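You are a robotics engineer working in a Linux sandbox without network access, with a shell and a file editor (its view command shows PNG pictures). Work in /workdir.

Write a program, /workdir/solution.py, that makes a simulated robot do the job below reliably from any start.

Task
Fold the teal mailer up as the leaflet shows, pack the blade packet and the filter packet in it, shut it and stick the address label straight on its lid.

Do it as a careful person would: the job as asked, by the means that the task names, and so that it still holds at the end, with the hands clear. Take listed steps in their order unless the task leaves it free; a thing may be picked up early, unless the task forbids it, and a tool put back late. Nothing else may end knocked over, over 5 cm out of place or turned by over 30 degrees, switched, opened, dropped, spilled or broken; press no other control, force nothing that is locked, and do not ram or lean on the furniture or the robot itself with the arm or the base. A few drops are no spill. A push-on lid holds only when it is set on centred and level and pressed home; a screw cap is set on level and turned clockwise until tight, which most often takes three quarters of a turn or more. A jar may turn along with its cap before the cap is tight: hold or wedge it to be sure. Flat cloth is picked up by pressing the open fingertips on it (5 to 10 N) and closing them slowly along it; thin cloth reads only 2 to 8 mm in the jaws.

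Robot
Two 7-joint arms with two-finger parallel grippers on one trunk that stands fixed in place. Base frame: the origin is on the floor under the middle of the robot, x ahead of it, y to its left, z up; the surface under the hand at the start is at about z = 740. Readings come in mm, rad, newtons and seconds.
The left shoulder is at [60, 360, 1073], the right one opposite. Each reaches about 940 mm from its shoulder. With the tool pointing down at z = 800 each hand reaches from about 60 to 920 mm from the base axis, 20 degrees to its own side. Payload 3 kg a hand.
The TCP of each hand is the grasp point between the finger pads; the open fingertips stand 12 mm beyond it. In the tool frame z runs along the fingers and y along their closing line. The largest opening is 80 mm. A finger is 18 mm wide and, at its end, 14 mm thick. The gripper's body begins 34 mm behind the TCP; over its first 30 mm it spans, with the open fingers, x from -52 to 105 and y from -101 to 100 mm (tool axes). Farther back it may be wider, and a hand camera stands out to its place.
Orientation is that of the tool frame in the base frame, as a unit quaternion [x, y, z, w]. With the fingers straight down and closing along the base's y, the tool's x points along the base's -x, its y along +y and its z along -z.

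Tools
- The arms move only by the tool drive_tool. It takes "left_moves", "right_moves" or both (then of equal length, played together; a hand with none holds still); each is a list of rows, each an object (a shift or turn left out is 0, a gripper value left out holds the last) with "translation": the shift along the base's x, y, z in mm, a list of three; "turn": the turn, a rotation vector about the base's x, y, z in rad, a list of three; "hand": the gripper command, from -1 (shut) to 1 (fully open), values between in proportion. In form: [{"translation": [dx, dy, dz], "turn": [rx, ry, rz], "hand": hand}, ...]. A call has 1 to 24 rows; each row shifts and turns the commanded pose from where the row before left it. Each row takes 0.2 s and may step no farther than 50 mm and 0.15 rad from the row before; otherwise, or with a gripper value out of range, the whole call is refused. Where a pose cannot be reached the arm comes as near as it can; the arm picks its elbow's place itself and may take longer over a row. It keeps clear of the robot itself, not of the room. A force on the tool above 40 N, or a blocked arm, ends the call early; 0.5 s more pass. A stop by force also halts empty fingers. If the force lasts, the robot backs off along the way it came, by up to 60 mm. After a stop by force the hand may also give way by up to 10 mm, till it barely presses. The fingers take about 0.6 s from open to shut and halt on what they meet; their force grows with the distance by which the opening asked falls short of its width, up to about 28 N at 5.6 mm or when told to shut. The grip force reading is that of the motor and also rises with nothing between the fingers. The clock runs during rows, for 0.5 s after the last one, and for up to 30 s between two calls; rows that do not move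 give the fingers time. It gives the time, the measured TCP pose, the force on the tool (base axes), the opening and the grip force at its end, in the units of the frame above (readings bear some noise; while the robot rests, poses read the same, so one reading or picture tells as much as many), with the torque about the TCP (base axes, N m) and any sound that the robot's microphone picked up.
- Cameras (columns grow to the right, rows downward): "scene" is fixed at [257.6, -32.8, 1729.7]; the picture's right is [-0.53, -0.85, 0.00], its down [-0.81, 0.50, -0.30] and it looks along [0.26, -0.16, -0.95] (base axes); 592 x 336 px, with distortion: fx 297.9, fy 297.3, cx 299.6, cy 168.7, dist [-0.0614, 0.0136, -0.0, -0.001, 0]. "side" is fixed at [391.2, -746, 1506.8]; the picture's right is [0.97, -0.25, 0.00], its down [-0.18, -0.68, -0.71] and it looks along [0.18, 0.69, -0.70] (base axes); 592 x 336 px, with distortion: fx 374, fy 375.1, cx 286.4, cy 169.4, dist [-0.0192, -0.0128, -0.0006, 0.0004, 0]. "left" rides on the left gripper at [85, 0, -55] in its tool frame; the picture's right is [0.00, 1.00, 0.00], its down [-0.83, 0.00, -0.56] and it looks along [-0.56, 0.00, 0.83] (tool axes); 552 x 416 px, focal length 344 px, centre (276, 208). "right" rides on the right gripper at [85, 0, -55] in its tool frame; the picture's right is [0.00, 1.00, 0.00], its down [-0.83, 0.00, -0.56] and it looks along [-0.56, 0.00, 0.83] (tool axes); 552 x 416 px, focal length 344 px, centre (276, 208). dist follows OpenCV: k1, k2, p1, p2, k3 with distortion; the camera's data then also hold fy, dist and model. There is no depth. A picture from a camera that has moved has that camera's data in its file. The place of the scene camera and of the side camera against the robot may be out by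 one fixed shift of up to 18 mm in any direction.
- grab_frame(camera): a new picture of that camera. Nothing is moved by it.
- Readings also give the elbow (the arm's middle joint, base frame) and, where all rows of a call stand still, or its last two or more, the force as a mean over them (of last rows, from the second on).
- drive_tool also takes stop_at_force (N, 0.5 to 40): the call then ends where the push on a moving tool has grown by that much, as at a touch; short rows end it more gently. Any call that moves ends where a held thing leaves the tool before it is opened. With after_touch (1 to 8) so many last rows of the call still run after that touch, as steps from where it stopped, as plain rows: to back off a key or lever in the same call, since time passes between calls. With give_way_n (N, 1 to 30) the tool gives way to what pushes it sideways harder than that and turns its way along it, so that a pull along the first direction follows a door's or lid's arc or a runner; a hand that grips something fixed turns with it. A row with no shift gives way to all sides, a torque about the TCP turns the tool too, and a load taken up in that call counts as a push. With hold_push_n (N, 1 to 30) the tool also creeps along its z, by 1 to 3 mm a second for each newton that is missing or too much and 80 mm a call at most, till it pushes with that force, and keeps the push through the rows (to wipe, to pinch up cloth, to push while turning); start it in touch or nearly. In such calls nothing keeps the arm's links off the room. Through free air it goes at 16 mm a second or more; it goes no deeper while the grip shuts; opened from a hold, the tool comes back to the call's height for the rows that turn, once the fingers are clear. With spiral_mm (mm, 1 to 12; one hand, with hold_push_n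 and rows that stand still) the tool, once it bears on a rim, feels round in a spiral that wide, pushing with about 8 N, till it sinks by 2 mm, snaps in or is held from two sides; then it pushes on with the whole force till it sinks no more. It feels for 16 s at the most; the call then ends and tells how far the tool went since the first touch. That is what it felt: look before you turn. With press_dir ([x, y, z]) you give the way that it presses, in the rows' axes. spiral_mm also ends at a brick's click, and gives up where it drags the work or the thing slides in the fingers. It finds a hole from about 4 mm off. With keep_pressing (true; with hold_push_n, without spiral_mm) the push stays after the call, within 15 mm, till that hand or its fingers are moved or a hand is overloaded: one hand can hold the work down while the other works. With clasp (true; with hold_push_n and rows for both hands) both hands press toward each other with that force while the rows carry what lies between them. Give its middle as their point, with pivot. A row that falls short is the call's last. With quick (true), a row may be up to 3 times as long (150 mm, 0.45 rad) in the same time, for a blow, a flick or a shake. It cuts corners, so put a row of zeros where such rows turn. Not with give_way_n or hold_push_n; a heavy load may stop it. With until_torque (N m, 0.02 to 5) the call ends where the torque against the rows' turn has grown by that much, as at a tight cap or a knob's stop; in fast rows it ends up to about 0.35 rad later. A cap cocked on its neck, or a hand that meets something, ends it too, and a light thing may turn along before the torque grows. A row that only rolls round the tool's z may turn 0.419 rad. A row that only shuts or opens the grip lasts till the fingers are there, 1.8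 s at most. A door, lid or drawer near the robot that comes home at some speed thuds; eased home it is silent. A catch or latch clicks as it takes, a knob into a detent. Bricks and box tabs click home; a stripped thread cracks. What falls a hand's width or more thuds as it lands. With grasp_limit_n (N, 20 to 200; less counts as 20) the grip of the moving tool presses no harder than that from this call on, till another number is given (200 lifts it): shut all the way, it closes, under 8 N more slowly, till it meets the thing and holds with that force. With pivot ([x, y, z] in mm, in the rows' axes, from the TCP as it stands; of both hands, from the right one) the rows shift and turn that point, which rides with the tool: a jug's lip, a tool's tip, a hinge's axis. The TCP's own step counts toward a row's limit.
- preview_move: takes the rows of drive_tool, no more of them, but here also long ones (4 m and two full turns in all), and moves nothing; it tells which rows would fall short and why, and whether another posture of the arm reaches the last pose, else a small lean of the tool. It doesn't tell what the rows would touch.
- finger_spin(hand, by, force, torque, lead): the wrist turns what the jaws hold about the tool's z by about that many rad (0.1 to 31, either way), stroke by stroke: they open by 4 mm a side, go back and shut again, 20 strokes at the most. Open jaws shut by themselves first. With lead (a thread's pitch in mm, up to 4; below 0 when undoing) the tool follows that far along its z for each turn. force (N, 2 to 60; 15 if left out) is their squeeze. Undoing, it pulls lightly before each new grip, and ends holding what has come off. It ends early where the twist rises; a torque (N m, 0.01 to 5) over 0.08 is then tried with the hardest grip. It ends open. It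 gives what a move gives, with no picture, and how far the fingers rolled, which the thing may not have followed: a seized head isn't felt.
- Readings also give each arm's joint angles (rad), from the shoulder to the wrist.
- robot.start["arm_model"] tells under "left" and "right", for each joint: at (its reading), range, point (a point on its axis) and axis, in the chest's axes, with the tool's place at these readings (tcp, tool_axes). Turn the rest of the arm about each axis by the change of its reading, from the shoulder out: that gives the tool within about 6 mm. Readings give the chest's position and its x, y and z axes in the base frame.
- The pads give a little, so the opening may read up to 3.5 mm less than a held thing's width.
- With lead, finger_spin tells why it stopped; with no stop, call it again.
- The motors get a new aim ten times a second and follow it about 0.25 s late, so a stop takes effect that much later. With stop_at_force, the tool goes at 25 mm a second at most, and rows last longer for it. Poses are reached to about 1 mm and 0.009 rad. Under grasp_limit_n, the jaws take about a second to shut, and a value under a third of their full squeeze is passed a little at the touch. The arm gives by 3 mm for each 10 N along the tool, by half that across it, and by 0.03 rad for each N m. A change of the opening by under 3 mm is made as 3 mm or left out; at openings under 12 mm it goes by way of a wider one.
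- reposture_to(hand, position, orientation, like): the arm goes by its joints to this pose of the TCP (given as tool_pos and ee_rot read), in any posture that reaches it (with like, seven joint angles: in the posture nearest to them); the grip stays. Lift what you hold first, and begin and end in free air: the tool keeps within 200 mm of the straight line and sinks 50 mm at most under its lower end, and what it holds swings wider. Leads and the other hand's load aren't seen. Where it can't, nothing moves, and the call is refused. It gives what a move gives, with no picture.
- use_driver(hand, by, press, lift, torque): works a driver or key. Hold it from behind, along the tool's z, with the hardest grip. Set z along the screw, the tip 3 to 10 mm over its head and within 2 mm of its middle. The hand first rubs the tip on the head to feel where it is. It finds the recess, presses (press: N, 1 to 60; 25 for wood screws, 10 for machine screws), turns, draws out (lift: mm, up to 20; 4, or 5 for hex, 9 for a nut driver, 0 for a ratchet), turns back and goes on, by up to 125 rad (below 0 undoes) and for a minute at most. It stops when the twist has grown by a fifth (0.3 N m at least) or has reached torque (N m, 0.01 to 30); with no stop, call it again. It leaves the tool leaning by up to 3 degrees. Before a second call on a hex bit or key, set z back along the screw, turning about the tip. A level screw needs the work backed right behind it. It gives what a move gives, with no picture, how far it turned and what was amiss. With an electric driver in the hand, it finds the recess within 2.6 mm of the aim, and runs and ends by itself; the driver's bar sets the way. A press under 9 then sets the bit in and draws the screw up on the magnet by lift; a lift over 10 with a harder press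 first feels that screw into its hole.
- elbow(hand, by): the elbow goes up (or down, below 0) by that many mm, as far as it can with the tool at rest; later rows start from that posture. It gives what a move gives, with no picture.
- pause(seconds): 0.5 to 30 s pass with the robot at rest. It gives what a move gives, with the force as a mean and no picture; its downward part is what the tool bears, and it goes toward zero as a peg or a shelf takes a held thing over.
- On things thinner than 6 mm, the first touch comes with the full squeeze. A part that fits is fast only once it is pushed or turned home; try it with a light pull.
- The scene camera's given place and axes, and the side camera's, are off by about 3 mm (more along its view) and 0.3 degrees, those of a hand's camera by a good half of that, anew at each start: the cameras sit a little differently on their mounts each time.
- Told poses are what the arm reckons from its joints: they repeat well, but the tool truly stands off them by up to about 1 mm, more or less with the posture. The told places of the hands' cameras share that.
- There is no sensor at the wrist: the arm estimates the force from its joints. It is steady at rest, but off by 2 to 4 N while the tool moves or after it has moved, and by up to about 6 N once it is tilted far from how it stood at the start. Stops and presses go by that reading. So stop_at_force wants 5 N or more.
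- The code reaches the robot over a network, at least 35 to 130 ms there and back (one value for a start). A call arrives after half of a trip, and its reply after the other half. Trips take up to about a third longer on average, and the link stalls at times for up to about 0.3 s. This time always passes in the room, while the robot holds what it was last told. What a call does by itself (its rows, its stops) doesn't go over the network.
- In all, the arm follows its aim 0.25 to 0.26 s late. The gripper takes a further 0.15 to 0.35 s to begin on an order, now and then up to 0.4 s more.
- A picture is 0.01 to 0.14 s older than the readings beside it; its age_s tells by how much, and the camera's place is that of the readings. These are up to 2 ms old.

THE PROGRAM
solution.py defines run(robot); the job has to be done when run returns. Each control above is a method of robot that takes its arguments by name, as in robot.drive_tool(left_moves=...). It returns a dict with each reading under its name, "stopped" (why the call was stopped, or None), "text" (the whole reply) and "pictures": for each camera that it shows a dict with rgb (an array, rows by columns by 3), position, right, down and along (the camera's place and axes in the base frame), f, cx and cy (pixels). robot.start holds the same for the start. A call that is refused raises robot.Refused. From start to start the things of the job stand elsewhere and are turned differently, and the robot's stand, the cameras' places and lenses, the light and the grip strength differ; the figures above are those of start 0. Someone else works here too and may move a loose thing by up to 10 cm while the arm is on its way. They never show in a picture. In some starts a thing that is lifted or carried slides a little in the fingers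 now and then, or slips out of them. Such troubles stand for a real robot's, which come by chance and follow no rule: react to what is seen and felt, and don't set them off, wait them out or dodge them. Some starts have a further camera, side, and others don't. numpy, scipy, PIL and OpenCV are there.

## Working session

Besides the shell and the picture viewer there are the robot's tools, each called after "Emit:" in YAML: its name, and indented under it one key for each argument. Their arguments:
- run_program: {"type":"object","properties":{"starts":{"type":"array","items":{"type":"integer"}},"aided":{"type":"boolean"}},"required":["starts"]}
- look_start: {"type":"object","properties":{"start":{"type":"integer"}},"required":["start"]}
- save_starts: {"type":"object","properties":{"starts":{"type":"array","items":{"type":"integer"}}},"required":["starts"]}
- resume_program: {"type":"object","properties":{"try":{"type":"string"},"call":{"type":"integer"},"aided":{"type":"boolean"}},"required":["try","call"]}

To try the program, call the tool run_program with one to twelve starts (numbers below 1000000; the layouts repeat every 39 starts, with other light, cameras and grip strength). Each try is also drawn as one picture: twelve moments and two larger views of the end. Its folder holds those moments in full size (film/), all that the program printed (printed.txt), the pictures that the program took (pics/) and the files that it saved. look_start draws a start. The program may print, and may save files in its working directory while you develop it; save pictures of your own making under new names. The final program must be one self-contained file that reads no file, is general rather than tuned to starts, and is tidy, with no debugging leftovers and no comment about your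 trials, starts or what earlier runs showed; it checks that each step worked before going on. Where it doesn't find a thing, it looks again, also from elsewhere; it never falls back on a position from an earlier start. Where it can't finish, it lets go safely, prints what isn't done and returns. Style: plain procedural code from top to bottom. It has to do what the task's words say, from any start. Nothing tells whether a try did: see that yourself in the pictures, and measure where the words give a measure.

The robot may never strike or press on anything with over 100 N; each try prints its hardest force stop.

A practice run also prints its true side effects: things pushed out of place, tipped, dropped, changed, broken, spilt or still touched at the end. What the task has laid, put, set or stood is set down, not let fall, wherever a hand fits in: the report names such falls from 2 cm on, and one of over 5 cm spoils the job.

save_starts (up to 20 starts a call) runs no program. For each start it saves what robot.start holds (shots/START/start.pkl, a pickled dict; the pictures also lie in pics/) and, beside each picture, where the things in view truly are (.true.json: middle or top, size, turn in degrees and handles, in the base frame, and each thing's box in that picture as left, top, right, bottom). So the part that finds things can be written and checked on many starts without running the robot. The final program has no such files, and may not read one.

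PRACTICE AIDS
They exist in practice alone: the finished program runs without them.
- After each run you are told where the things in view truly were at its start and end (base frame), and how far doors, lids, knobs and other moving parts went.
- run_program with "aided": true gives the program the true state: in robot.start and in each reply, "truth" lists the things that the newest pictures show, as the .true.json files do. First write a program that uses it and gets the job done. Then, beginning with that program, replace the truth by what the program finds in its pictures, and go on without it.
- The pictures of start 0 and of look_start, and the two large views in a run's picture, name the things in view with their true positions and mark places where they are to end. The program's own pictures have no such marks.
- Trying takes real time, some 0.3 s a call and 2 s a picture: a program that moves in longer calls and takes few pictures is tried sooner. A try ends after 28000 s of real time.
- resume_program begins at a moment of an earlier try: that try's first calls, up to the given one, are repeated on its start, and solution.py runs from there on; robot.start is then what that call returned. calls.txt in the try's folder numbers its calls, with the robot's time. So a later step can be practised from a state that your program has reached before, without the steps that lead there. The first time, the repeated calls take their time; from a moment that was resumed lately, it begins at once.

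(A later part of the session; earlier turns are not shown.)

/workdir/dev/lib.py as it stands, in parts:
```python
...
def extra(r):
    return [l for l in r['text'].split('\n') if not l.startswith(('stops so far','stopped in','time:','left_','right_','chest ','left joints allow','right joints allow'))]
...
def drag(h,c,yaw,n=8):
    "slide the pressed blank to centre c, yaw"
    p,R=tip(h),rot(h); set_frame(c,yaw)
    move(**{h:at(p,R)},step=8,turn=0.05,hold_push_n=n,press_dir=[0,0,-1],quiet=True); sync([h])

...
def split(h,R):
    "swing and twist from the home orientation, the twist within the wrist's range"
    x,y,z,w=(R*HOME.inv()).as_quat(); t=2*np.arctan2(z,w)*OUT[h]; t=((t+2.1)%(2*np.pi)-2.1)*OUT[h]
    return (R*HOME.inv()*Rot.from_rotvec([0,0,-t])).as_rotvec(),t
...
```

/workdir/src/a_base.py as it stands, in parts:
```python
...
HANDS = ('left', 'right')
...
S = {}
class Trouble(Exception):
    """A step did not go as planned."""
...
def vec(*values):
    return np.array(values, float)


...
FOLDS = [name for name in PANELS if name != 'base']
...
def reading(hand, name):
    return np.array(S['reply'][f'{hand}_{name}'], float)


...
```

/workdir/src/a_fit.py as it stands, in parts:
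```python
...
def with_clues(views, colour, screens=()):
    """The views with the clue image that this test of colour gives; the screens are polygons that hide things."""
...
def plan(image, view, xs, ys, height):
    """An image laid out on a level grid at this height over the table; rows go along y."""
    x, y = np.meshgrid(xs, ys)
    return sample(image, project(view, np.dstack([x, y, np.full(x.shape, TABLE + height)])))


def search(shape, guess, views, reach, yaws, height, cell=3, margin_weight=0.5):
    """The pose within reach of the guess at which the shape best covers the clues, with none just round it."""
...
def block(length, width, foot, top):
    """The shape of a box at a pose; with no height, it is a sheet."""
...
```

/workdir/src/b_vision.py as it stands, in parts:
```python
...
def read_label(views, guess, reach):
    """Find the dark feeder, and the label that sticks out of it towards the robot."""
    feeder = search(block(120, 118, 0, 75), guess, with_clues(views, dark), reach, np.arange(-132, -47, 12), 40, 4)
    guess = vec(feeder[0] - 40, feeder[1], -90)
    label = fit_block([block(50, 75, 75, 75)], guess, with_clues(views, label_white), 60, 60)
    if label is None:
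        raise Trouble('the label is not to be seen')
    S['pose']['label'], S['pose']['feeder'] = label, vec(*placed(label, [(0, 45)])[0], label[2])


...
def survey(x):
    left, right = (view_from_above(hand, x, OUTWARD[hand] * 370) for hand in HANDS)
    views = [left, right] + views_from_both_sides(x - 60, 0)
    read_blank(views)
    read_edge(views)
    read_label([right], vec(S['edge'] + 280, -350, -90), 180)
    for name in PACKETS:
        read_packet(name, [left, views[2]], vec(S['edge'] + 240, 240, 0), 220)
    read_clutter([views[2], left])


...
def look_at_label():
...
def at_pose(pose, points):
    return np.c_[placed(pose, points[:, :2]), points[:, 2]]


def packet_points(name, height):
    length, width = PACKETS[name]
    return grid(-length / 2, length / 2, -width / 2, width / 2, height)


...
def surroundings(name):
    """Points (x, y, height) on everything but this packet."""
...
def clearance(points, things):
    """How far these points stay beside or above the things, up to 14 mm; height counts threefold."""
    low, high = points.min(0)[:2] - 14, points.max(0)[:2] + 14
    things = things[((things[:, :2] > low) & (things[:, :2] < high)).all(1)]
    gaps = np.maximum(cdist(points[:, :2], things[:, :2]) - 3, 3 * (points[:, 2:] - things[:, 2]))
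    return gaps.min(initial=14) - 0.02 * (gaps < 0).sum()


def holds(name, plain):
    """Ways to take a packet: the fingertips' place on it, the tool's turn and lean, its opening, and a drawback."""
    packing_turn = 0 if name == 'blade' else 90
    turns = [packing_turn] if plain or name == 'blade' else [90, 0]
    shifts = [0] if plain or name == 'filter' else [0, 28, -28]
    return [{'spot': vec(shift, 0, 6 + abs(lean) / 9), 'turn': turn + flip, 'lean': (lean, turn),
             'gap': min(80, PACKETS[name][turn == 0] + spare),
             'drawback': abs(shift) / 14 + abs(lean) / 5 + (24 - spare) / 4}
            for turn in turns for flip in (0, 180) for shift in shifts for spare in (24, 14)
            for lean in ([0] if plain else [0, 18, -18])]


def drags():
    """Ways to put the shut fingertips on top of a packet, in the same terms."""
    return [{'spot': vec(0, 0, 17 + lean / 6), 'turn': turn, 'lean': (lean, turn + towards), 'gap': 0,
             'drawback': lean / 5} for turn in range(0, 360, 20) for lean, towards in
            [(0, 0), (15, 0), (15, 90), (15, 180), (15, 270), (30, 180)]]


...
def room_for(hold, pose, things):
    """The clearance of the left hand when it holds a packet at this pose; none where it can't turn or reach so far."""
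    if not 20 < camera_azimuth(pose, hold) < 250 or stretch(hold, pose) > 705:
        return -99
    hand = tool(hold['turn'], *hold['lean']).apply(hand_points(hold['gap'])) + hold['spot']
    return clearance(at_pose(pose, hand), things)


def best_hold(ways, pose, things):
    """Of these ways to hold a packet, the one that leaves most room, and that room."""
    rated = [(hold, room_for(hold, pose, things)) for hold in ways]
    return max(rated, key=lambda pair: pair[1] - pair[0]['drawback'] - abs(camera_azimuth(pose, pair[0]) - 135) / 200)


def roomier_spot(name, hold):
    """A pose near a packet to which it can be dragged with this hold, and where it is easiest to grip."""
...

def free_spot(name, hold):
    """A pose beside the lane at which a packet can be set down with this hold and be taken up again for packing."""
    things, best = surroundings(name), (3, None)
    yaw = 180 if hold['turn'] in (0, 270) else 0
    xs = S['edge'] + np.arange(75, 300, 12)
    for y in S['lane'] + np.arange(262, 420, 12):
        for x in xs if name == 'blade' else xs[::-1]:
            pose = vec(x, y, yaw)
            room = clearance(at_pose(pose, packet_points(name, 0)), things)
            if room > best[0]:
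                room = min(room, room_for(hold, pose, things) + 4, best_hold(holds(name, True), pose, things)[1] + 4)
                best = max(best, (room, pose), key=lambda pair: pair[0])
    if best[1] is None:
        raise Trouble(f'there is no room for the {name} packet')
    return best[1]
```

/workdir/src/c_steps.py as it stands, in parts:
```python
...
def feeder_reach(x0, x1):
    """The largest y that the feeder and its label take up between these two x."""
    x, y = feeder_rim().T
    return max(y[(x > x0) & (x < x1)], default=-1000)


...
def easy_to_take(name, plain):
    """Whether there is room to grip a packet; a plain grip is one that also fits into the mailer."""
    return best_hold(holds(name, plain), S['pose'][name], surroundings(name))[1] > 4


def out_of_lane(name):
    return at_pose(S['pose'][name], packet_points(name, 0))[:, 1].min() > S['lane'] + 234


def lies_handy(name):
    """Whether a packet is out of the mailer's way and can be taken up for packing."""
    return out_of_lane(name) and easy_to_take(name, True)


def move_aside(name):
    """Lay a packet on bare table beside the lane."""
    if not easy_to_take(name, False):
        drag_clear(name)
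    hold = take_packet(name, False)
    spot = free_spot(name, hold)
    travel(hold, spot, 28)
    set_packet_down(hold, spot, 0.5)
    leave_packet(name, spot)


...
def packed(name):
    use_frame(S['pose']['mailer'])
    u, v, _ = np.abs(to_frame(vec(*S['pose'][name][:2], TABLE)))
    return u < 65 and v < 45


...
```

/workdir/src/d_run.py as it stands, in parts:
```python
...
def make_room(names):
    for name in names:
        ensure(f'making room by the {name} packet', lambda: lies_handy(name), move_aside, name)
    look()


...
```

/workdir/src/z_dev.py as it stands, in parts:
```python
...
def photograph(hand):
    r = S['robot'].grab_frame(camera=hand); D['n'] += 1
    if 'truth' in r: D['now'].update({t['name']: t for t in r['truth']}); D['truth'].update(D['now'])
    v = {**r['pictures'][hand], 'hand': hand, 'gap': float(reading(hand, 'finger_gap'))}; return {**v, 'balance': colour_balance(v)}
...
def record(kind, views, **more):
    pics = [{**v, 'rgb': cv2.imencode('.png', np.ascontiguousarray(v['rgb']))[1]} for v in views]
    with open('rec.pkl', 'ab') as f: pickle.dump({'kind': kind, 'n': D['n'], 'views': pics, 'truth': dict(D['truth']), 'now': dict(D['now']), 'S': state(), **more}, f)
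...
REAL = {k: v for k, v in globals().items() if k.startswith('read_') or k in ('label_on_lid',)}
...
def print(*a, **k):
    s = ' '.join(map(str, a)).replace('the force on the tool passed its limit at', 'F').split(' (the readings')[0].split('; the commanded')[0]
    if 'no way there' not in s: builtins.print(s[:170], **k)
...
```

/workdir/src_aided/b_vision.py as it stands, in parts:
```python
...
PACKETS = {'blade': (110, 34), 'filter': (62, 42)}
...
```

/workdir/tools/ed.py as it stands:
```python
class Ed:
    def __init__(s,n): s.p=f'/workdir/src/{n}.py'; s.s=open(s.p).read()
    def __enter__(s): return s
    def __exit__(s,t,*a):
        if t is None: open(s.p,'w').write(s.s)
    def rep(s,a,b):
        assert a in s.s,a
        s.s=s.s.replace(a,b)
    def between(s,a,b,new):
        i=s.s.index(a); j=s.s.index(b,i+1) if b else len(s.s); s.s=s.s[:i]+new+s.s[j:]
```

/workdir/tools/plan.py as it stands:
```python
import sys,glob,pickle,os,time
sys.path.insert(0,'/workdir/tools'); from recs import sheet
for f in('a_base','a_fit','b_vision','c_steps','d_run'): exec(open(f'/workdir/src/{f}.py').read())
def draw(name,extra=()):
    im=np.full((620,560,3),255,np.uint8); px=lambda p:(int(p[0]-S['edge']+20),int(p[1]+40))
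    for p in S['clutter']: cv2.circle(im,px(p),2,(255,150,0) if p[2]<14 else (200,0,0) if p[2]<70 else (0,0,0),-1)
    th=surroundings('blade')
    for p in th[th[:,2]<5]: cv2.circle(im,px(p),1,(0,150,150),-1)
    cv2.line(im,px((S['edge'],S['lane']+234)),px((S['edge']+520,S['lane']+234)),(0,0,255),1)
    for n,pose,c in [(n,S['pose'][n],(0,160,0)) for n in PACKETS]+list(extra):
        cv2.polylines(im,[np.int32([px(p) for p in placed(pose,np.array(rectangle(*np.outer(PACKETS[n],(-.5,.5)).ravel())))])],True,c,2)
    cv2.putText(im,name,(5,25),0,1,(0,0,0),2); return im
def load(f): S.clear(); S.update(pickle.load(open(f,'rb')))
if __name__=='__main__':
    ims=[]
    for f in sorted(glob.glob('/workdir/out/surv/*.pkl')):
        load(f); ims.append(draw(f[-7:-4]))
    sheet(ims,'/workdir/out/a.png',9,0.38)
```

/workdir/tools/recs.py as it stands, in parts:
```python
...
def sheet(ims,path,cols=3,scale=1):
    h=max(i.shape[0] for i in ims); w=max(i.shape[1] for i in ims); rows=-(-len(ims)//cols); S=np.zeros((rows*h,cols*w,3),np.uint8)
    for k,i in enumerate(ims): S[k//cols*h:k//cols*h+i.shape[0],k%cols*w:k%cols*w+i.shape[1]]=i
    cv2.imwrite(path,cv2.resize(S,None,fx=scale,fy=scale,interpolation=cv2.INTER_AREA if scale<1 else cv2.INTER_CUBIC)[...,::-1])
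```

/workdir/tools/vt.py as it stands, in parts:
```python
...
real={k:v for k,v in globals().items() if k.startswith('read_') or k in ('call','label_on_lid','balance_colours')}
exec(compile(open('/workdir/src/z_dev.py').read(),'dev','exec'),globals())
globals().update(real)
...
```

View /workdir/out/a.png

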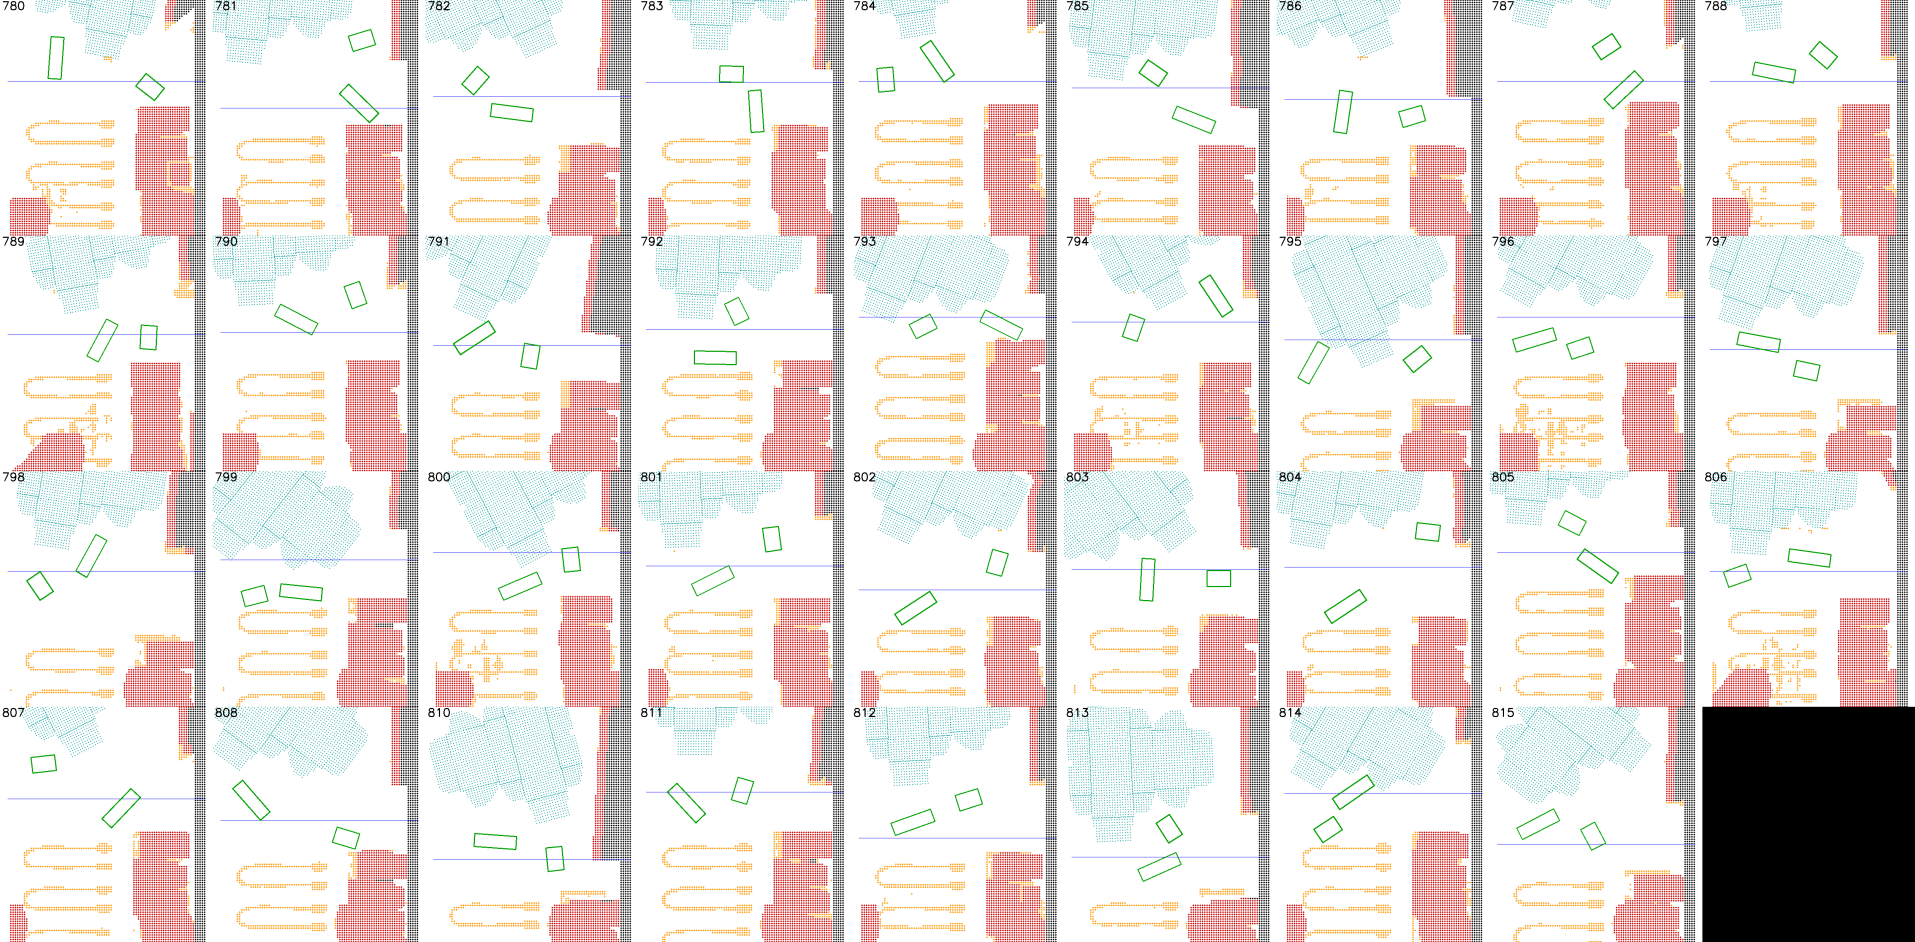

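```bash
cd /workdir; cat > /tmp/e1.py <<'EOF'
from ed import Ed
with Ed('b_vision') as e:
    s = open('/workdir/src/b_vision.py').read()
    old = s[s.index('def free_spot(name, hold):'):]
    e.rep(old, '''def lane_side():
    """The y beyond which a packet is out of the mailer's way; once folded, the mailer needs less room."""
    return S['pose']['mailer'][1] + 160 if all(S['latched'].values()) else S['lane'] + 234


def free_spot(name, hold):
    """A pose beside the lane for a packet in this hold; best of all, one from which it can be packed."""
    things, nearest, best = surroundings(name), lane_side(), (3, None)
    xs = S['edge'] + np.arange(20 + PACKETS[name][0] / 2, 320, 12)[::1 if name == 'blade' else -1]
    for y, x, yaw in product(nearest + np.arange(28, 190, 12), xs, (0, 180, 90, 270)):
        pose = vec(x, y, yaw)
        points = at_pose(pose, packet_points(name, 0))
        room = clearance(points, things) if points[:, 1].min() > nearest + 6 else 0
        if room > max(3, best[0] - 10):
            room = min(room, room_for(hold, pose, things) + 4)
            room += 10 * (room > 3 and best_hold(holds(name, True), pose, things)[1] > 9)
            best = max(best, (room, pose), key=lambda pair: pair[0])
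    if best[1] is None:
        raise Trouble(f'there is no room for the {name} packet')
    return best[1]
''')
with Ed('c_steps') as e:
    e.rep('''[:, 1].min() > S['lane'] + 234


def lies_handy(name):
    """Whether a packet is out of the mailer's way and can be taken up for packing."""
    return out_of_lane(name) and easy_to_take(name, True)
''', '''[:, 1].min() > lane_side()
''')
with Ed('d_run') as e:
    e.rep("lambda: lies_handy(name)", "lambda: out_of_lane(name)")
EOF
PYTHONPATH=tools python /tmp/e1.py; sed -i 's/^def lies_handy(name): return True/def out_of_lane(name): return True/' tools/mkres; grep -n "latched" src/*.py
cat > tools/plansim.py <<'EOF'
import sys; sys.path.insert(0,'/workdir/tools')
exec(open('/workdir/tools/plan.py').read().split("if __name__")[0])
rng=np.random.default_rng(int(sys.argv[1]) if len(sys.argv)>1 else 0)
def noisy(p,k=1): return p+k*rng.normal(size=3)*(1.5,1.5,1.5)
def aside(name,log):
    if not easy_to_take(name,False):
        hold,room=best_hold(drags(),S['pose'][name],surroundings(name)); S['pose'][name]=noisy(roomier_spot(name,hold)); log.append(f'drag({room:.0f})')
    hold,room=best_hold(holds(name,False),S['pose'][name],surroundings(name))
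    if room<0: log.append('NOROOM'); return
    t=time.time()
    try: spot=free_spot(name,hold)
    except Trouble: log.append('NOSPOT'); return
    S['pose'][name]=noisy(spot); log.append(f"{name[0]}->({spot[0]-S['edge']:.0f},{spot[1]-S['lane']:.0f},{spot[2]:.0f}) r{room:.0f}/{room_for(hold,spot,surroundings(name)):.0f} {time.time()-t:.0f}s")
ims=[]
for f in sorted(glob.glob('/workdir/out/surv/*.pkl')):
    load(f); log=[]; extra=[]
    S['latched']=dict.fromkeys(HANDS,False)
    for n in PACKETS: S['pose'][n]=noisy(S['pose'][n]); extra.append((n,S['pose'][n].copy(),(200,200,200)))
    for n in PACKETS:
        for k in range(6):
            if out_of_lane(n): break
            aside(n,log)
        else: log.append('FAIL')
    im=draw(f[-7:-4],extra); ims.append(im)
    log.append('|')
    S['latched']=dict.fromkeys(HANDS,True)
    x=min(535,S['edge']+215); S['pose']['mailer']=vec(x,max(-40,feeder_reach(x-100,x+200)+170)+rng.uniform(-15,15),90)
    for k in FOLDS: S['folds'][k]=0. if k=='lid' else 90.
    S['folds']['lid']=-70
    for n in PACKETS:
        for k in range(6):
            if easy_to_take(n,True): break
            aside(n,log)
        else: log.append('FAIL')
        log.append(f"{n[0]}ok{best_hold(holds(n,True),S['pose'][n],surroundings(n))[1]:.0f}")
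        S['pose'][n]=S['pose']['mailer']*(1,1,0)+(0,0,90)
    print(f[-7:-4],int(S['edge']),' '.join(log),flush=True)
sheet(ims,'/workdir/out/a.png',9,0.38)
EOF
time python tools/plansim.py
```

```text
src/b_vision.py:309:    return S['pose']['mailer'][1] + 160 if all(S['latched'].values()) else S['lane'] + 234
src/c_steps.py:391:    S['latched'][hand] = S['clicks'] >= 2
src/d_run.py:55:        see_to(f'locking the {hand} side wall', lambda: side_locked(hand) and S['latched'][hand], fold_side, hand)
src/d_run.py:61:    S['latched'], S['label grip'] = dict.fromkeys(HANDS, False), None
780 363 b->(75,262,0) r14/14 1s f->(303,262,0) r8/14 1s | bok14 fok14
781 413 b->(75,262,0) r14/14 1s f->(207,262,0) r14/4 1s | bok12 fok14
782 466 f->(75,262,0) r14/14 1s | bok14 fok14
783 414 f->(195,262,0) r14/14 1s | bok14 fok14
784 365 b->(171,262,180) r14/14 1s f->(51,298,0) r14/10 1s | bok14 fok14
785 415 f->(207,262,0) r14/14 1s | bok14 fok14
786 415 b->(75,262,0) r14/14 1s | bok14 f->(315,167,0) r12/14 1s fok14
787 366 drag(14) b->(75,262,0) r14/14 1s f->(231,262,0) r14/14 1s | bok14 fok14
788 365 b->(75,262,0) r14/14 1s f->(303,262,0) r14/10 1s | bok14 fok13
789 267 b->(75,262,0) r14/14 1s f->(267,262,0) r14/14 1s | bok14 fok14
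790 366 b->(75,262,0) r14/14 1s f->(303,262,0) r14/14 1s | bok14 fok14
791 466 b->(75,262,0) r14/14 1s f->(315,262,0) r14/14 1s | bok14 fok14
792 462 f->(315,262,180) r14/12 1s | drag(14) b->(171,174,0) r14/14 1s bok14 fok14
793 466 b->(291,262,0) r10/9 1s f->(171,262,0) r14/14 1s | bok14 fok14
794 363 b->(267,262,180) r14/14 1s f->(135,262,180) r14/14 1s | bok14 fok14
795 464 | bok14 fok14
796 363 | bok14 fok14
797 466 b->(75,262,0) r14/14 1s | bok14 fok14
798 465 b->(195,262,0) r14/14 1s | bok14 fok14
799 463 | bok9 fok14
800 363 f->(99,262,180) r14/14 1s | bok14 fok14
801 413 f->(315,262,0) r14/14 1s | bok14 fok14
802 415 f->(315,262,0) r14/10 1s | bok14 fok14
803 465 b->(111,262,0) r14/11 1s | bok14 drag(14) f->(315,178,0) r14/14 1s fok14
804 414 f->(315,262,0) r14/14 1s | bok14 fok14
805 464 b->(75,262,0) r14/14 1s f->(303,262,0) r14/10 1s | bok14 fok12
806 312 b->(183,262,0) r14/14 1s f->(51,262,0) r12/14 1s | bok14 fok14
807 417 b->(75,262,0) r8/14 1s f->(315,262,0) r14/14 1s | bok14 fok14
808 465 b->(75,262,180) r14/14 1s | bok14 f->(315,130,0) r6/14 1s fok14
810 466 b->(75,262,0) r14/14 1s f->(279,262,0) r14/11 1s | bok14 fok10
811 464 b->(75,262,180) r14/14 1s f->(315,262,0) r14/14 1s | bok14 fok14
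812 417 b->(75,262,0) r14/1 1s f->(291,274,0) r14/0 1s | bok5 drag(14) f->(315,87,0) r14/14 1s fok14
813 465 b->(75,262,0) r14/14 1s f->(279,262,0) r14/14 1s | bok14 fok14
814 414 b->(195,262,0) r14/14 1s | bok14 fok6
815 465 b->(75,262,0) r14/14 1s f->(315,262,0) r14/14 1s | bok14 fok14
real	1m21.720s
user	1m20.087s
sys	0m1.828s
```

View /workdir/out/a.png

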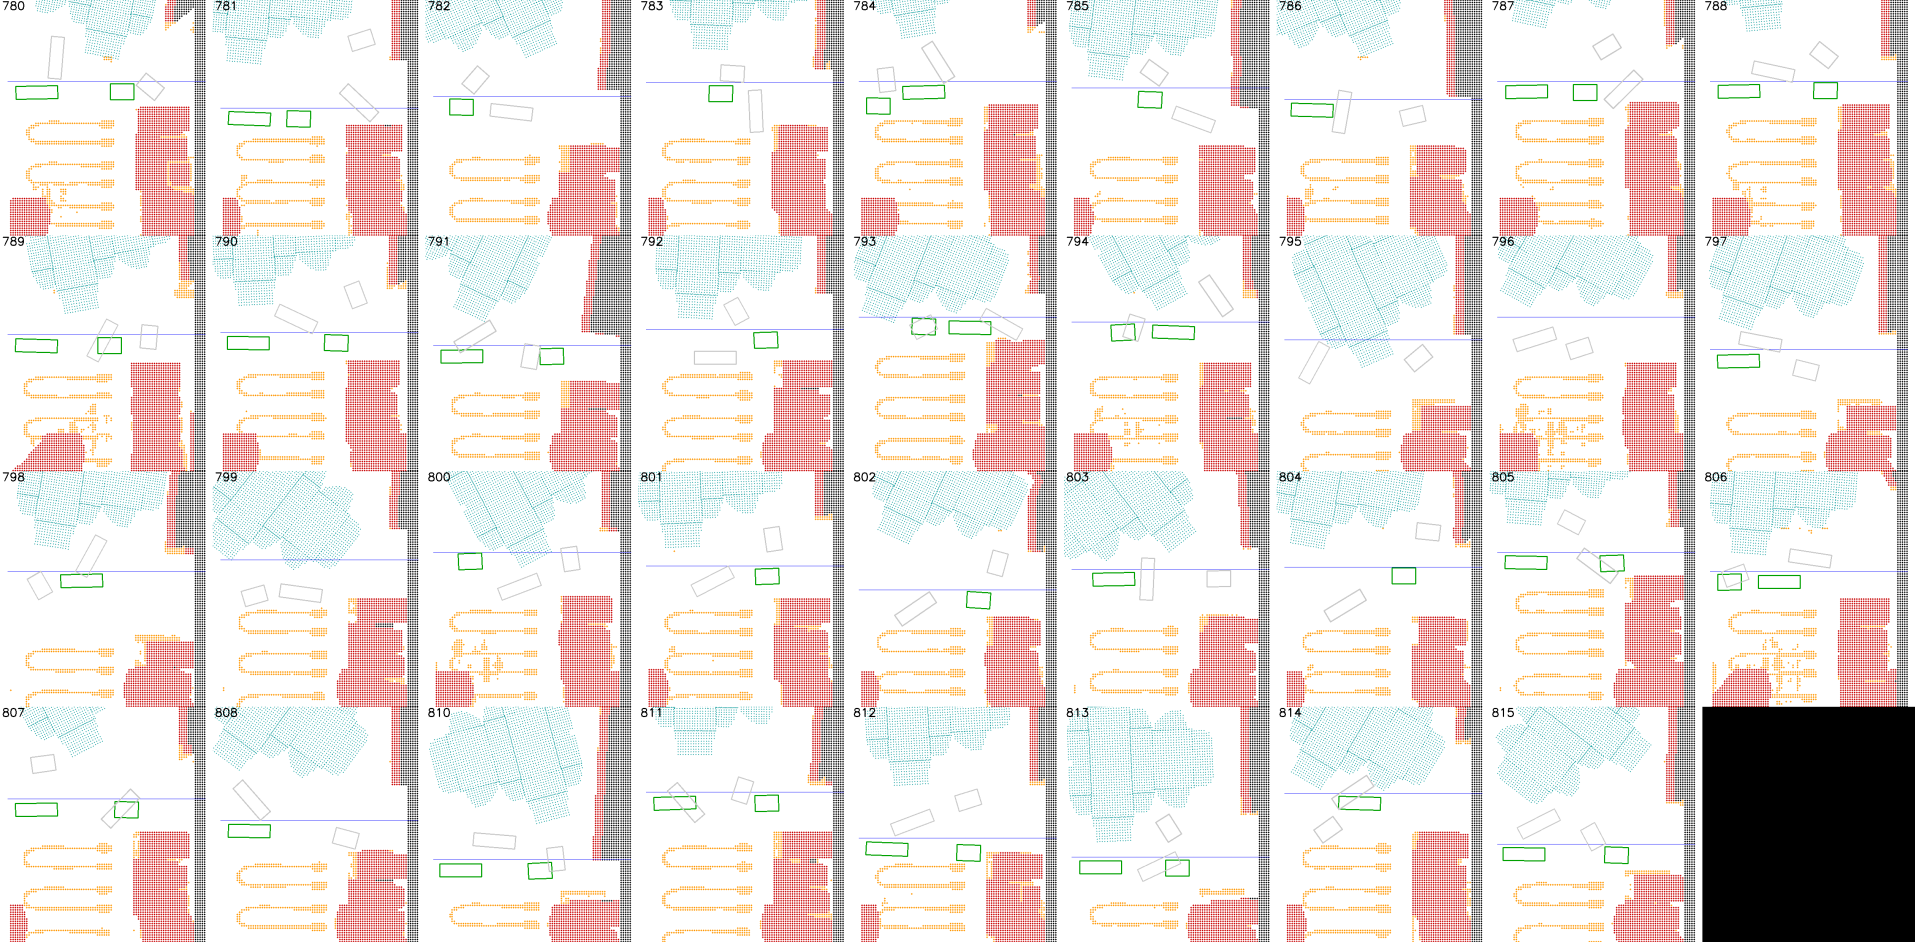

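```bash
cd /workdir; cat > /tmp/e2.py <<'EOF'
from ed import Ed
with Ed('b_vision') as e:
    s = open('/workdir/src/b_vision.py').read()
    old = s[s.index('def free_spot(name, hold):'):]
    e.rep(old, '''def free_spot(name, hold):
    """A pose beside the lane for a packet in this hold; best of all, one from which it can be packed."""
    (length, width), things, nearest, best = PACKETS[name], surroundings(name), lane_side(), (0, None)
    xs = S['edge'] + np.arange(20 + length / 2, 305, 12)[::1 if name == 'blade' else -1]
    for y, x, yaw in product(nearest + 8 + width / 2 + np.arange(0, 150, 10), xs, (0, 180, 90, 270)):
        pose = vec(x, y, yaw)
        points = at_pose(pose, packet_points(name, 0))
        room = clearance(points, things) if points[:, 1].min() > nearest + 7 else 0
        if room > max(0, best[0] - 10):
            room = min(room, room_for(hold, pose, things))
            room += 10 * (room > 5 and best_hold(holds(name, True), pose, things)[1] > 7)
            best = max(best, (room, pose), key=lambda pair: pair[0])
    if best[1] is None:
        raise Trouble(f'there is no room for the {name} packet')
    return best[1]
''')
    e.rep("""'drawback': abs(shift) / 14 + abs(lean) / 5 + (24 - spare) / 4}""",
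          """'drawback': abs(shift) / 14 + abs(lean) / 5 + (24 - spare) / 4 + 3 * (turn != packing_turn)}""")
    e.rep("""    guess = vec(feeder[0] - 40, feeder[1], -90)
""", """    S['pose'].setdefault('feeder', feeder)
    guess = vec(feeder[0] - 40, feeder[1], -90)
""")
    e.rep("""    read_label([right], vec(S['edge'] + 280, -350, -90), 180)
    for name""", """    S['pose'].pop('feeder', None)
    try:
        read_label([right], vec(S['edge'] + 280, -350, -90), 180)
    except Trouble:
        look_at_label()
    for name""")
with Ed('c_steps') as e:
    e.rep("spot = free_spot(name, hold)", "spot = free_spot(name, {**hold, 'gap': reading('left', 'finger_gap') + 10})")
EOF
PYTHONPATH=tools python /tmp/e2.py
sed -i "s/    try: spot=free_spot(name,hold)/    hold={**hold,'gap':PACKETS[name][hold['turn']%180==0]+8}\n    try: spot=free_spot(name,hold)/; s/    for n in PACKETS: S\['pose'\]\[n\]=noisy/    S['lane']+=float(sys.argv[2]) if len(sys.argv)>2 else 0\n&/" tools/plansim.py
nproc; (python tools/plansim.py 1 > /tmp/p1.txt &  python tools/plansim.py 2 8 > /tmp/p2.txt & wait); cat /tmp/p1.txt; grep -E "FAIL|NO|812|781|806" /tmp/p2.txt; sed -n '/^def search/,/^def /p' src/a_fit.py
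```

```text
2
780 363 b->(75,259,0) r14/14 1s f->(303,263,0) r6/14 1s | bok14 fok14
781 413 b->(75,259,0) r14/14 1s f->(219,263,0) r14/11 1s | bok14 f->(303,145,0) r14/14 1s fok14
782 466 f->(75,263,180) r14/14 1s | bok14 fok14
783 414 f->(195,263,0) r14/14 1s | bok14 fok14
784 365 b->(171,259,180) r14/14 1s f->(51,273,90) r14/14 1s | bok14 fok12
785 415 f->(207,263,0) r14/14 1s | bok14 fok14
786 415 b->(75,259,0) r14/14 1s | bok14 f->(303,168,0) r14/14 1s fok14
787 366 drag(14) b->(75,259,0) r14/14 1s f->(231,263,0) r14/14 1s | bok14 fok14
788 365 b->(75,259,0) r14/14 1s f->(231,263,0) r14/14 1s | bok14 fok14
789 267 b->(75,259,0) r14/14 1s f->(267,263,0) r14/14 1s | bok14 fok14
790 366 b->(75,259,0) r14/14 1s f->(303,263,0) r14/14 1s | bok14 fok14
791 466 b->(75,259,0) r14/14 1s f->(303,263,180) r14/14 1s | bok14 fok14
792 462 f->(303,263,180) r14/14 1s | bok4 fok14
793 466 b->(279,269,0) r13/12 1s f->(159,263,0) r14/14 1s | bok14 fok14
794 363 b->(267,259,180) r14/14 1s f->(135,263,180) r14/14 1s | bok14 fok14
795 464 | bok14 fok14
796 363 | bok14 fok14
797 466 b->(75,259,0) r14/14 1s | bok14 fok14
798 465 b->(195,259,0) r14/14 1s | bok14 fok14
799 463 | bok12 fok14
800 363 f->(111,263,180) r14/14 1s | bok14 fok14
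801 413 b->(75,259,0) r14/14 1s f->(303,263,0) r14/14 1s | bok14 fok14
802 415 f->(303,263,180) r14/14 1s | bok14 fok14
803 465 b->(111,259,0) r14/14 1s | bok14 drag(14) f->(303,168,0) r14/14 1s fok14
804 414 f->(303,263,0) r14/14 1s | bok14 fok14
805 464 b->(75,259,0) r14/14 1s f->(243,263,0) r14/14 1s | bok14 fok14
806 312 b->(183,259,0) r14/14 1s f->(303,263,0) r14/14 1s | bok14 fok14
807 417 b->(75,259,0) r11/14 1s f->(303,263,0) r14/14 1s | bok14 fok14
808 465 b->(75,259,180) r14/14 1s | bok14 drag(14) f->(303,115,0) r14/14 1s fok14
810 466 b->(75,259,0) r14/14 1s f->(279,263,0) r11/14 1s | bok14 fok14
811 464 b->(75,259,180) r14/14 1s f->(303,263,180) r14/14 1s | bok14 fok14
812 417 b->(75,259,0) r14/12 1s f->(231,263,0) r14/14 1s | bok8 fok14
813 465 b->(75,259,0) r14/14 1s f->(279,263,0) r14/14 1s | bok14 fok14
814 414 b->(75,259,0) r14/14 1s | bok14 fok6
815 465 b->(75,259,0) r14/14 1s f->(303,263,0) r14/14 1s | bok14 fok14
781 413 b->(75,259,0) r14/14 1s f->(219,263,0) r14/3 2s | bok7 fok6
806 312 b->(183,259,0) r14/14 1s f->(51,263,0) r12/14 1s | bok14 fok14
812 417 b->(75,259,0) r14/4 1s f->(195,263,0) r14/12 1s | b->(243,82,0) r4/14 1s bok14 fok14
def search(shape, guess, views, reach, yaws, height, cell=3, margin_weight=0.5):
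    """The pose within reach of the guess at which the shape best covers the clues, with none just round it."""
    radius = np.ceil(np.linalg.norm(np.vstack(shape(guess, views[0]))[:, :2] - guess[:2], axis=1).max() / cell + 12)
    steps = np.arange(-radius - reach // cell, radius + reach // cell + 1) * cell
    plans = [plan(view['clue'], view, guess[0] + steps, guess[1] + steps, height) for view in views]
    best = (-np.inf, guess)
    for yaw in yaws:
        turned, total = vec(*guess[:2], yaw, *guess[3:]), 0
        for view, clues in zip(views, plans):
            eye = view['position']
            cast = [eye + (p - eye) * (eye[2] - TABLE - height) / (eye[2] - p[:, 2:]) for p in shape(turned, view)]
            inside = filled([int(2 * radius + 1)] * 2, [(p[:, :2] - guess[:2]) / cell + radius for p in cast])
            pattern = inside - margin_weight * (cv2.dilate(inside, np.ones((7, 7), np.uint8)) - inside)
            total += cv2.matchTemplate(clues, pattern.astype(np.float32), cv2.TM_CCORR)
        _, score, _, place = cv2.minMaxLoc(total)
        if score > best[0]:
            best = (score, vec(*(guess[:2] + (vec(*place) - reach // cell) * cell), *turned[2:]))
    return best[1]


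def cover(shape, values, views):
```

```bash
cd /workdir; cat > /tmp/e3.py <<'EOF'
from ed import Ed
with Ed('b_vision') as e:
    e.rep('''def read_label(views, guess, reach):
    """Find the dark feeder, and the label that sticks out of it towards the robot."""
    feeder = search(block(120, 118, 0, 75), guess, with_clues(views, dark), reach, np.arange(-132, -47, 12), 40, 4)
    S['pose'].setdefault('feeder', feeder)
''', '''def find_feeder(views, guess, reach):
    return search(block(120, 118, 0, 75), guess, with_clues(views, dark), reach, np.arange(-132, -47, 12), 40, 4)


def read_label(views, feeder):
    """Find the label that sticks out of the feeder towards the robot; it also tells the feeder's pose more exactly."""
''')
    e.rep("""    S['pose'].pop('feeder', None)
    try:
        read_label([right], vec(S['edge'] + 280, -350, -90), 180)
""", """    S['pose']['feeder'] = find_feeder([right], vec(S['edge'] + 280, -350, -90), 180)
    try:
        read_label([right], S['pose']['feeder'])
""")
    e.rep("""        read_label([photograph('right')], S['pose']['feeder'], 130)
""", """        views = [photograph('right')]
        read_label(views, find_feeder(views, S['pose']['feeder'], 130))
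""")
EOF
PYTHONPATH=tools python /tmp/e3.py; grep -n "read_label\|find_feeder" src/*.py tools/*.py; cat /tmp/stop.py; cat src/z_dev.py | head -100
```

```text
src/b_vision.py:46:def find_feeder(views, guess, reach):
src/b_vision.py:50:def read_label(views, feeder):
src/b_vision.py:134:    S['pose']['feeder'] = find_feeder([right], vec(S['edge'] + 280, -350, -90), 180)
src/b_vision.py:136:        read_label([right], S['pose']['feeder'])
src/b_vision.py:182:        read_label(views, find_feeder(views, S['pose']['feeder'], 130))
src/z_dev.py:80:def read_label(views, guess, reach):
src/z_dev.py:81:    record('label', views, guess=guess, reach=reach); REAL['read_label'](views, guess, reach); p, t = S['pose']['label'], true_thing('label')
tools/dry2.py:83:    G.update(read_table=read_table,read_mailer=lambda v,e,*a:S['folds'].update(e),read_flat=no,read_packet=no,read_label=no,read_held_label=no,check_packet_held=no,print=lambda *a:'is folded' in a[0] or print(*a))
tools/surv_cache.py:12:    read_blank(V); read_edge(V); read_label([V[1]],vec(S['edge']+280,-350,-90),180)
tools/t_labels.py:10:                read_label(r['views'],r['guess'],r['reach']); p=S['pose']['label']; M.append(S['match'])

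def fold_mailer(): raise SystemExit
_run2 = run
def run(robot):
    try: _run2(robot)
    except SystemExit: print('test end')
_come = come_over
def come_over(name, ways):
    h = _come(name, ways); print(name, np.round(S['pose'][name]), h['turn'], h['lean'], h['gap'], round(stretch(h, S['pose'][name]))); return h

# ================= development layer: logging, truth
import json, pickle, sys, traceback
D = {'truth': {}, 'now': {}, 'n': 0, 'rec': [], 'log': open('log.txt', 'w'), 'pics': []}
NAMES = {'front': 'front wall', 'back': 'back wall', 'lid': 'lid', 'tuck': 'tuck flap'}
for _s, _n in ((1, 'right'), (-1, 'left')):
    for _k, _v in {'front ear': 'front ear', 'back ear': 'back ear', 'outer': 'outer wall', 'top': 'wall top', 'inner': 'inner wall', 'wing': 'lid wing'}.items(): NAMES[_k, _s] = _n + ' ' + _v
THING = {'blade': 'blade packet', 'filter': 'filter packet', 'feeder': 'label feeder', 'label': 'address label'}
def short(k): return k[:2] if isinstance(k, str) else ''.join(w[0] for w in k[0].split()) + '-+'[k[1] > 0]
def fmt(folds): return ' '.join('%s=%.0f' % (short(k), v) for k, v in folds.items() if abs(v) > 2.5)
def true_folds(tr): return {k: tr['teal mailer ' + n]['now'] for k, n in NAMES.items() if 'teal mailer ' + n in tr}
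MIDDLE = {'lid': (0, 164.3), 'front': (0, -82.8), 'back': (0, 83.2), 'tuck': (0, 242.2)}
for _s in (1, -1): MIDDLE.update({('front ear', _s): (_s * 108.6, -81.8), ('back ear', _s): (_s * 108.6, 81.7), ('outer', _s): (_s * 117.6, 0), ('top', _s): (_s * 149.9, 0), ('inner', _s): (_s * 181.7, 0), ('wing', _s): (_s * 98.2, 165.1)})
def true_pose(tr):
    folds = {**true_folds(D['truth']), **true_folds(tr)}; fr = panel_frames(folds); P, Q = [], []
    for k, n in NAMES.items():
        t = tr.get('teal mailer ' + n)
        if t: P.append((fr[k][1] + fr[k][0] @ vec(*MIDDLE[k], 0))[:2]); Q.append(t['centre'][:2])
    if len(P) < 2: return None
    P, Q = np.array(P, float), np.array(Q, float); p, q = (P - P.mean(0)) @ (1, 1j), (Q - Q.mean(0)) @ (1, 1j)
    a = np.angle((q * p.conj()).sum()); c = Q.mean(0) @ (1, 1j) - np.exp(1j * a) * (P.mean(0) @ (1, 1j))
    return vec(c.real, c.imag, np.degrees(a))
def true_thing(name):
    t = D['truth'].get(THING[name]); return t and vec(*t['centre'][:2], t['yaw'])
import builtins
def log(*a): builtins.print(*a, file=D['log'], flush=True)
_call = call
def call(control, **k):
    st = [f for f in traceback.extract_stack() if f.name not in ('call', 'move', 'move_pressing', '<module>', 'run', 'ensure', '<listcomp>')]
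    where = '/'.join('%s' % f.name for f in st[-2:]) + ':%d' % st[-1].lineno; D['n'] += 1
    try: r = _call(control, **k)
    except Trouble as t: log(D['n'], where, 'REFUSED', t); raise
    if 'truth' in r: D['now'] = {t['name']: t for t in r['truth']}; D['truth'].update(D['now'])
    s = '%d %.0fs %s' % (D['n'], r['time'], where)
    for h in HANDS:
        if h + '_moves' in k or k.get('hand') == h or h in S['pressing']:
            p = to_frame(reading(h, 'tool_pos') + Rot.from_quat(reading(h, 'ee_rot')).apply(FINGERTIP))
            s += ' | %s(%.0f %.0f %.0f) F(%.0f %.0f %.0f) g%.1f' % (h[0], *p, *S['axes'].inv().apply(reading(h, 'ft_force')), reading(h, 'finger_gap'))
            s += ' q' + ','.join('%.1f' % x for x in reading(h, 'joint angles'))
    if 'truth' in r:
        tp = true_pose(D['now']); m = D['now'].get('teal mailer')
        if tp is not None: s += ' | box(%.0f %.0f) y%.0f' % (*to_frame(vec(*tp[:2], 740))[:2], tp[2]) + (' z%.0f t%d' % (m['centre'][2] - 740, m['tilt']) if m else '')
        s += ' | ' + fmt(true_folds(D['now']))
    ex = [l for l in r['text'].split('\n') if 'heard' in l or 'out of reach' in l]
    log(s, r['stopped'] or '', *ex)
    if r['stopped'] and 'stop_at_force' not in k or any('reach' in l for l in ex): print('   !', D['n'], where, (r['stopped'] or '')[:60], ' '.join(ex)[-110:])
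    return r
_photograph = photograph
def photograph(hand):
    r = S['robot'].grab_frame(camera=hand); D['n'] += 1
    if 'truth' in r: D['now'].update({t['name']: t for t in r['truth']}); D['truth'].update(D['now'])
    v = {**r['pictures'][hand], 'hand': hand, 'gap': float(reading(hand, 'finger_gap'))}; return {**v, 'balance': colour_balance(v)}
_in_reach = in_reach
def in_reach(*a):
    D['n'] += 1; return _in_reach(*a)
def state(): return pickle.loads(pickle.dumps({k: v for k, v in S.items() if k not in ('robot', 'reply', 'views', 'aim')}))
def record(kind, views, **more):
    pics = [{**v, 'rgb': cv2.imencode('.png', np.ascontiguousarray(v['rgb']))[1]} for v in views]
    with open('rec.pkl', 'ab') as f: pickle.dump({'kind': kind, 'n': D['n'], 'views': pics, 'truth': dict(D['truth']), 'now': dict(D['now']), 'S': state(), **more}, f)
def say(*a): print('%d %.0fs' % (D['n'], S['reply']['time']), *a); log('#', *a)
def off(p, t, period=360): return '' if t is None or p is None else 'e(%.0f %.0f %.0f)' % (*(p - t)[:2], wrap(p[2] - t[2], period))
REAL = {k: v for k, v in globals().items() if k.startswith('read_') or k in ('label_on_lid',)}
def read_blank(views): record('table', views); return REAL['read_blank'](views)
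def read_clutter(views):
    REAL['read_clutter'](views); P = S['pose']
    say('edge %.0f' % S['edge'], np.round(P['mailer']), off(P['mailer'], true_pose(D['now'])), 'mount', *np.round(list(S['mount'].values()), 1))
def read_mailer(views, reach, turn):
    record('mailer', views, reach=reach, turn=turn); old, hoped = S['pose']['mailer'], S['hoped']
    REAL['read_mailer'](views, reach, turn); p = S['pose']['mailer']; tf = true_folds(D['now']); F = S['folds']
    bad = ' '.join('%s:%.0f/%.0f' % (short(k), F[k], v) for k, v in tf.items() if abs(F[k] - v) > 7); tp = true_pose(D['now'])
    e = off(p, tp) if tp is not None and np.abs(wrap(p - tp)).max() > 2.5 else ''
    (say if (tp is not None and np.abs(wrap(p - tp)).max() > 5) or S['match'] < 0.55 or any(abs(F[k] - v) > 16 for k, v in tf.items()) else lambda *a: log('#', *a))(traceback.extract_stack()[-5].name[:12], '(%.0f %.0f %.0f)' % tuple(p), e, '' if S['match'] > 0.75 else 'm%.2f' % S['match'], fmt({k: v for k, v in F.items() if abs(v - D.get('shown', {}).get(k, 0)) > 9}), bad)
    D['shown'] = dict(F)
def read_packet(name, views, guess, reach):
    record('packet', views, name=name, guess=guess, reach=reach)
    try: REAL['read_packet'](name, views, guess, reach)
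    except Trouble: say(name, 'unseen m%.2f' % S['match']); raise
    p, t = S['pose'][name], true_thing(name); log('#', name, np.round(p), off(p, t, 180), '%.2f' % S['match'])
    if t is not None and np.abs(wrap(p - t, 180)).max() > 8 or S['match'] < 0.7 or np.abs(p - guess)[:2].max() > 10 and reach < 200: say(name, np.round(p), off(p, t, 180), 'm%.2f' % S['match'])
def read_label(views, guess, reach):
    record('label', views, guess=guess, reach=reach); REAL['read_label'](views, guess, reach); p, t = S['pose']['label'], true_thing('label')
    log('# label', np.round(p), off(p, t), S['match'])
    if t is not None and np.abs(wrap(p - t)).max() > 3.5 or S['match'] < 0.7: say('label', np.round(p), off(p, t), 'm%.2f' % S['match'])
def read_held_label(view):
    record('held', [view]); r = REAL['read_held_label'](view); say('held', r if r is None else np.round(r), 'm%.2f' % S['match']); return r
def label_on_lid():
    p = REAL['label_on_lid']()
    if p is not None and D.get('lol') != D['n']: D['lol'] = D['n']; say('on lid', off(p, label_place()), 'm%.2f' % S['match'])
    return p

import builtins
def print(*a, **k):
    s = ' '.join(map(str, a)).replace('the force on the tool passed its limit at', 'F').split(' (the readings')[0].split('; the commanded')[0]
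    if 'no way there' not in s: builtins.print(s[:170], **k)
_run = run
def run(robot):
    try: _run(robot)
    except Exception as e: print('CRASH', repr(e), [(f.name, f.lineno) for f in traceback.extract_tb(e.__traceback__)][-4:])
```

```bash
cd /workdir; python - <<'EOF'
p='/workdir/src/z_dev.py'; s=open(p).read()
s=s.replace("def read_label(views, guess, reach):\n    record('label', views, guess=guess, reach=reach); REAL['read_label'](views, guess, reach)","def read_label(views, feeder):\n    record('label', views, feeder=feeder); REAL['read_label'](views, feeder)")
open(p,'w').write(s)
EOF
tools/mkfinal; cp solution.py out/final_082.py
```

```text
unused: ['run'] dups: set()
long: [] lines 1842 triple blanks 0
unbound: set()
```

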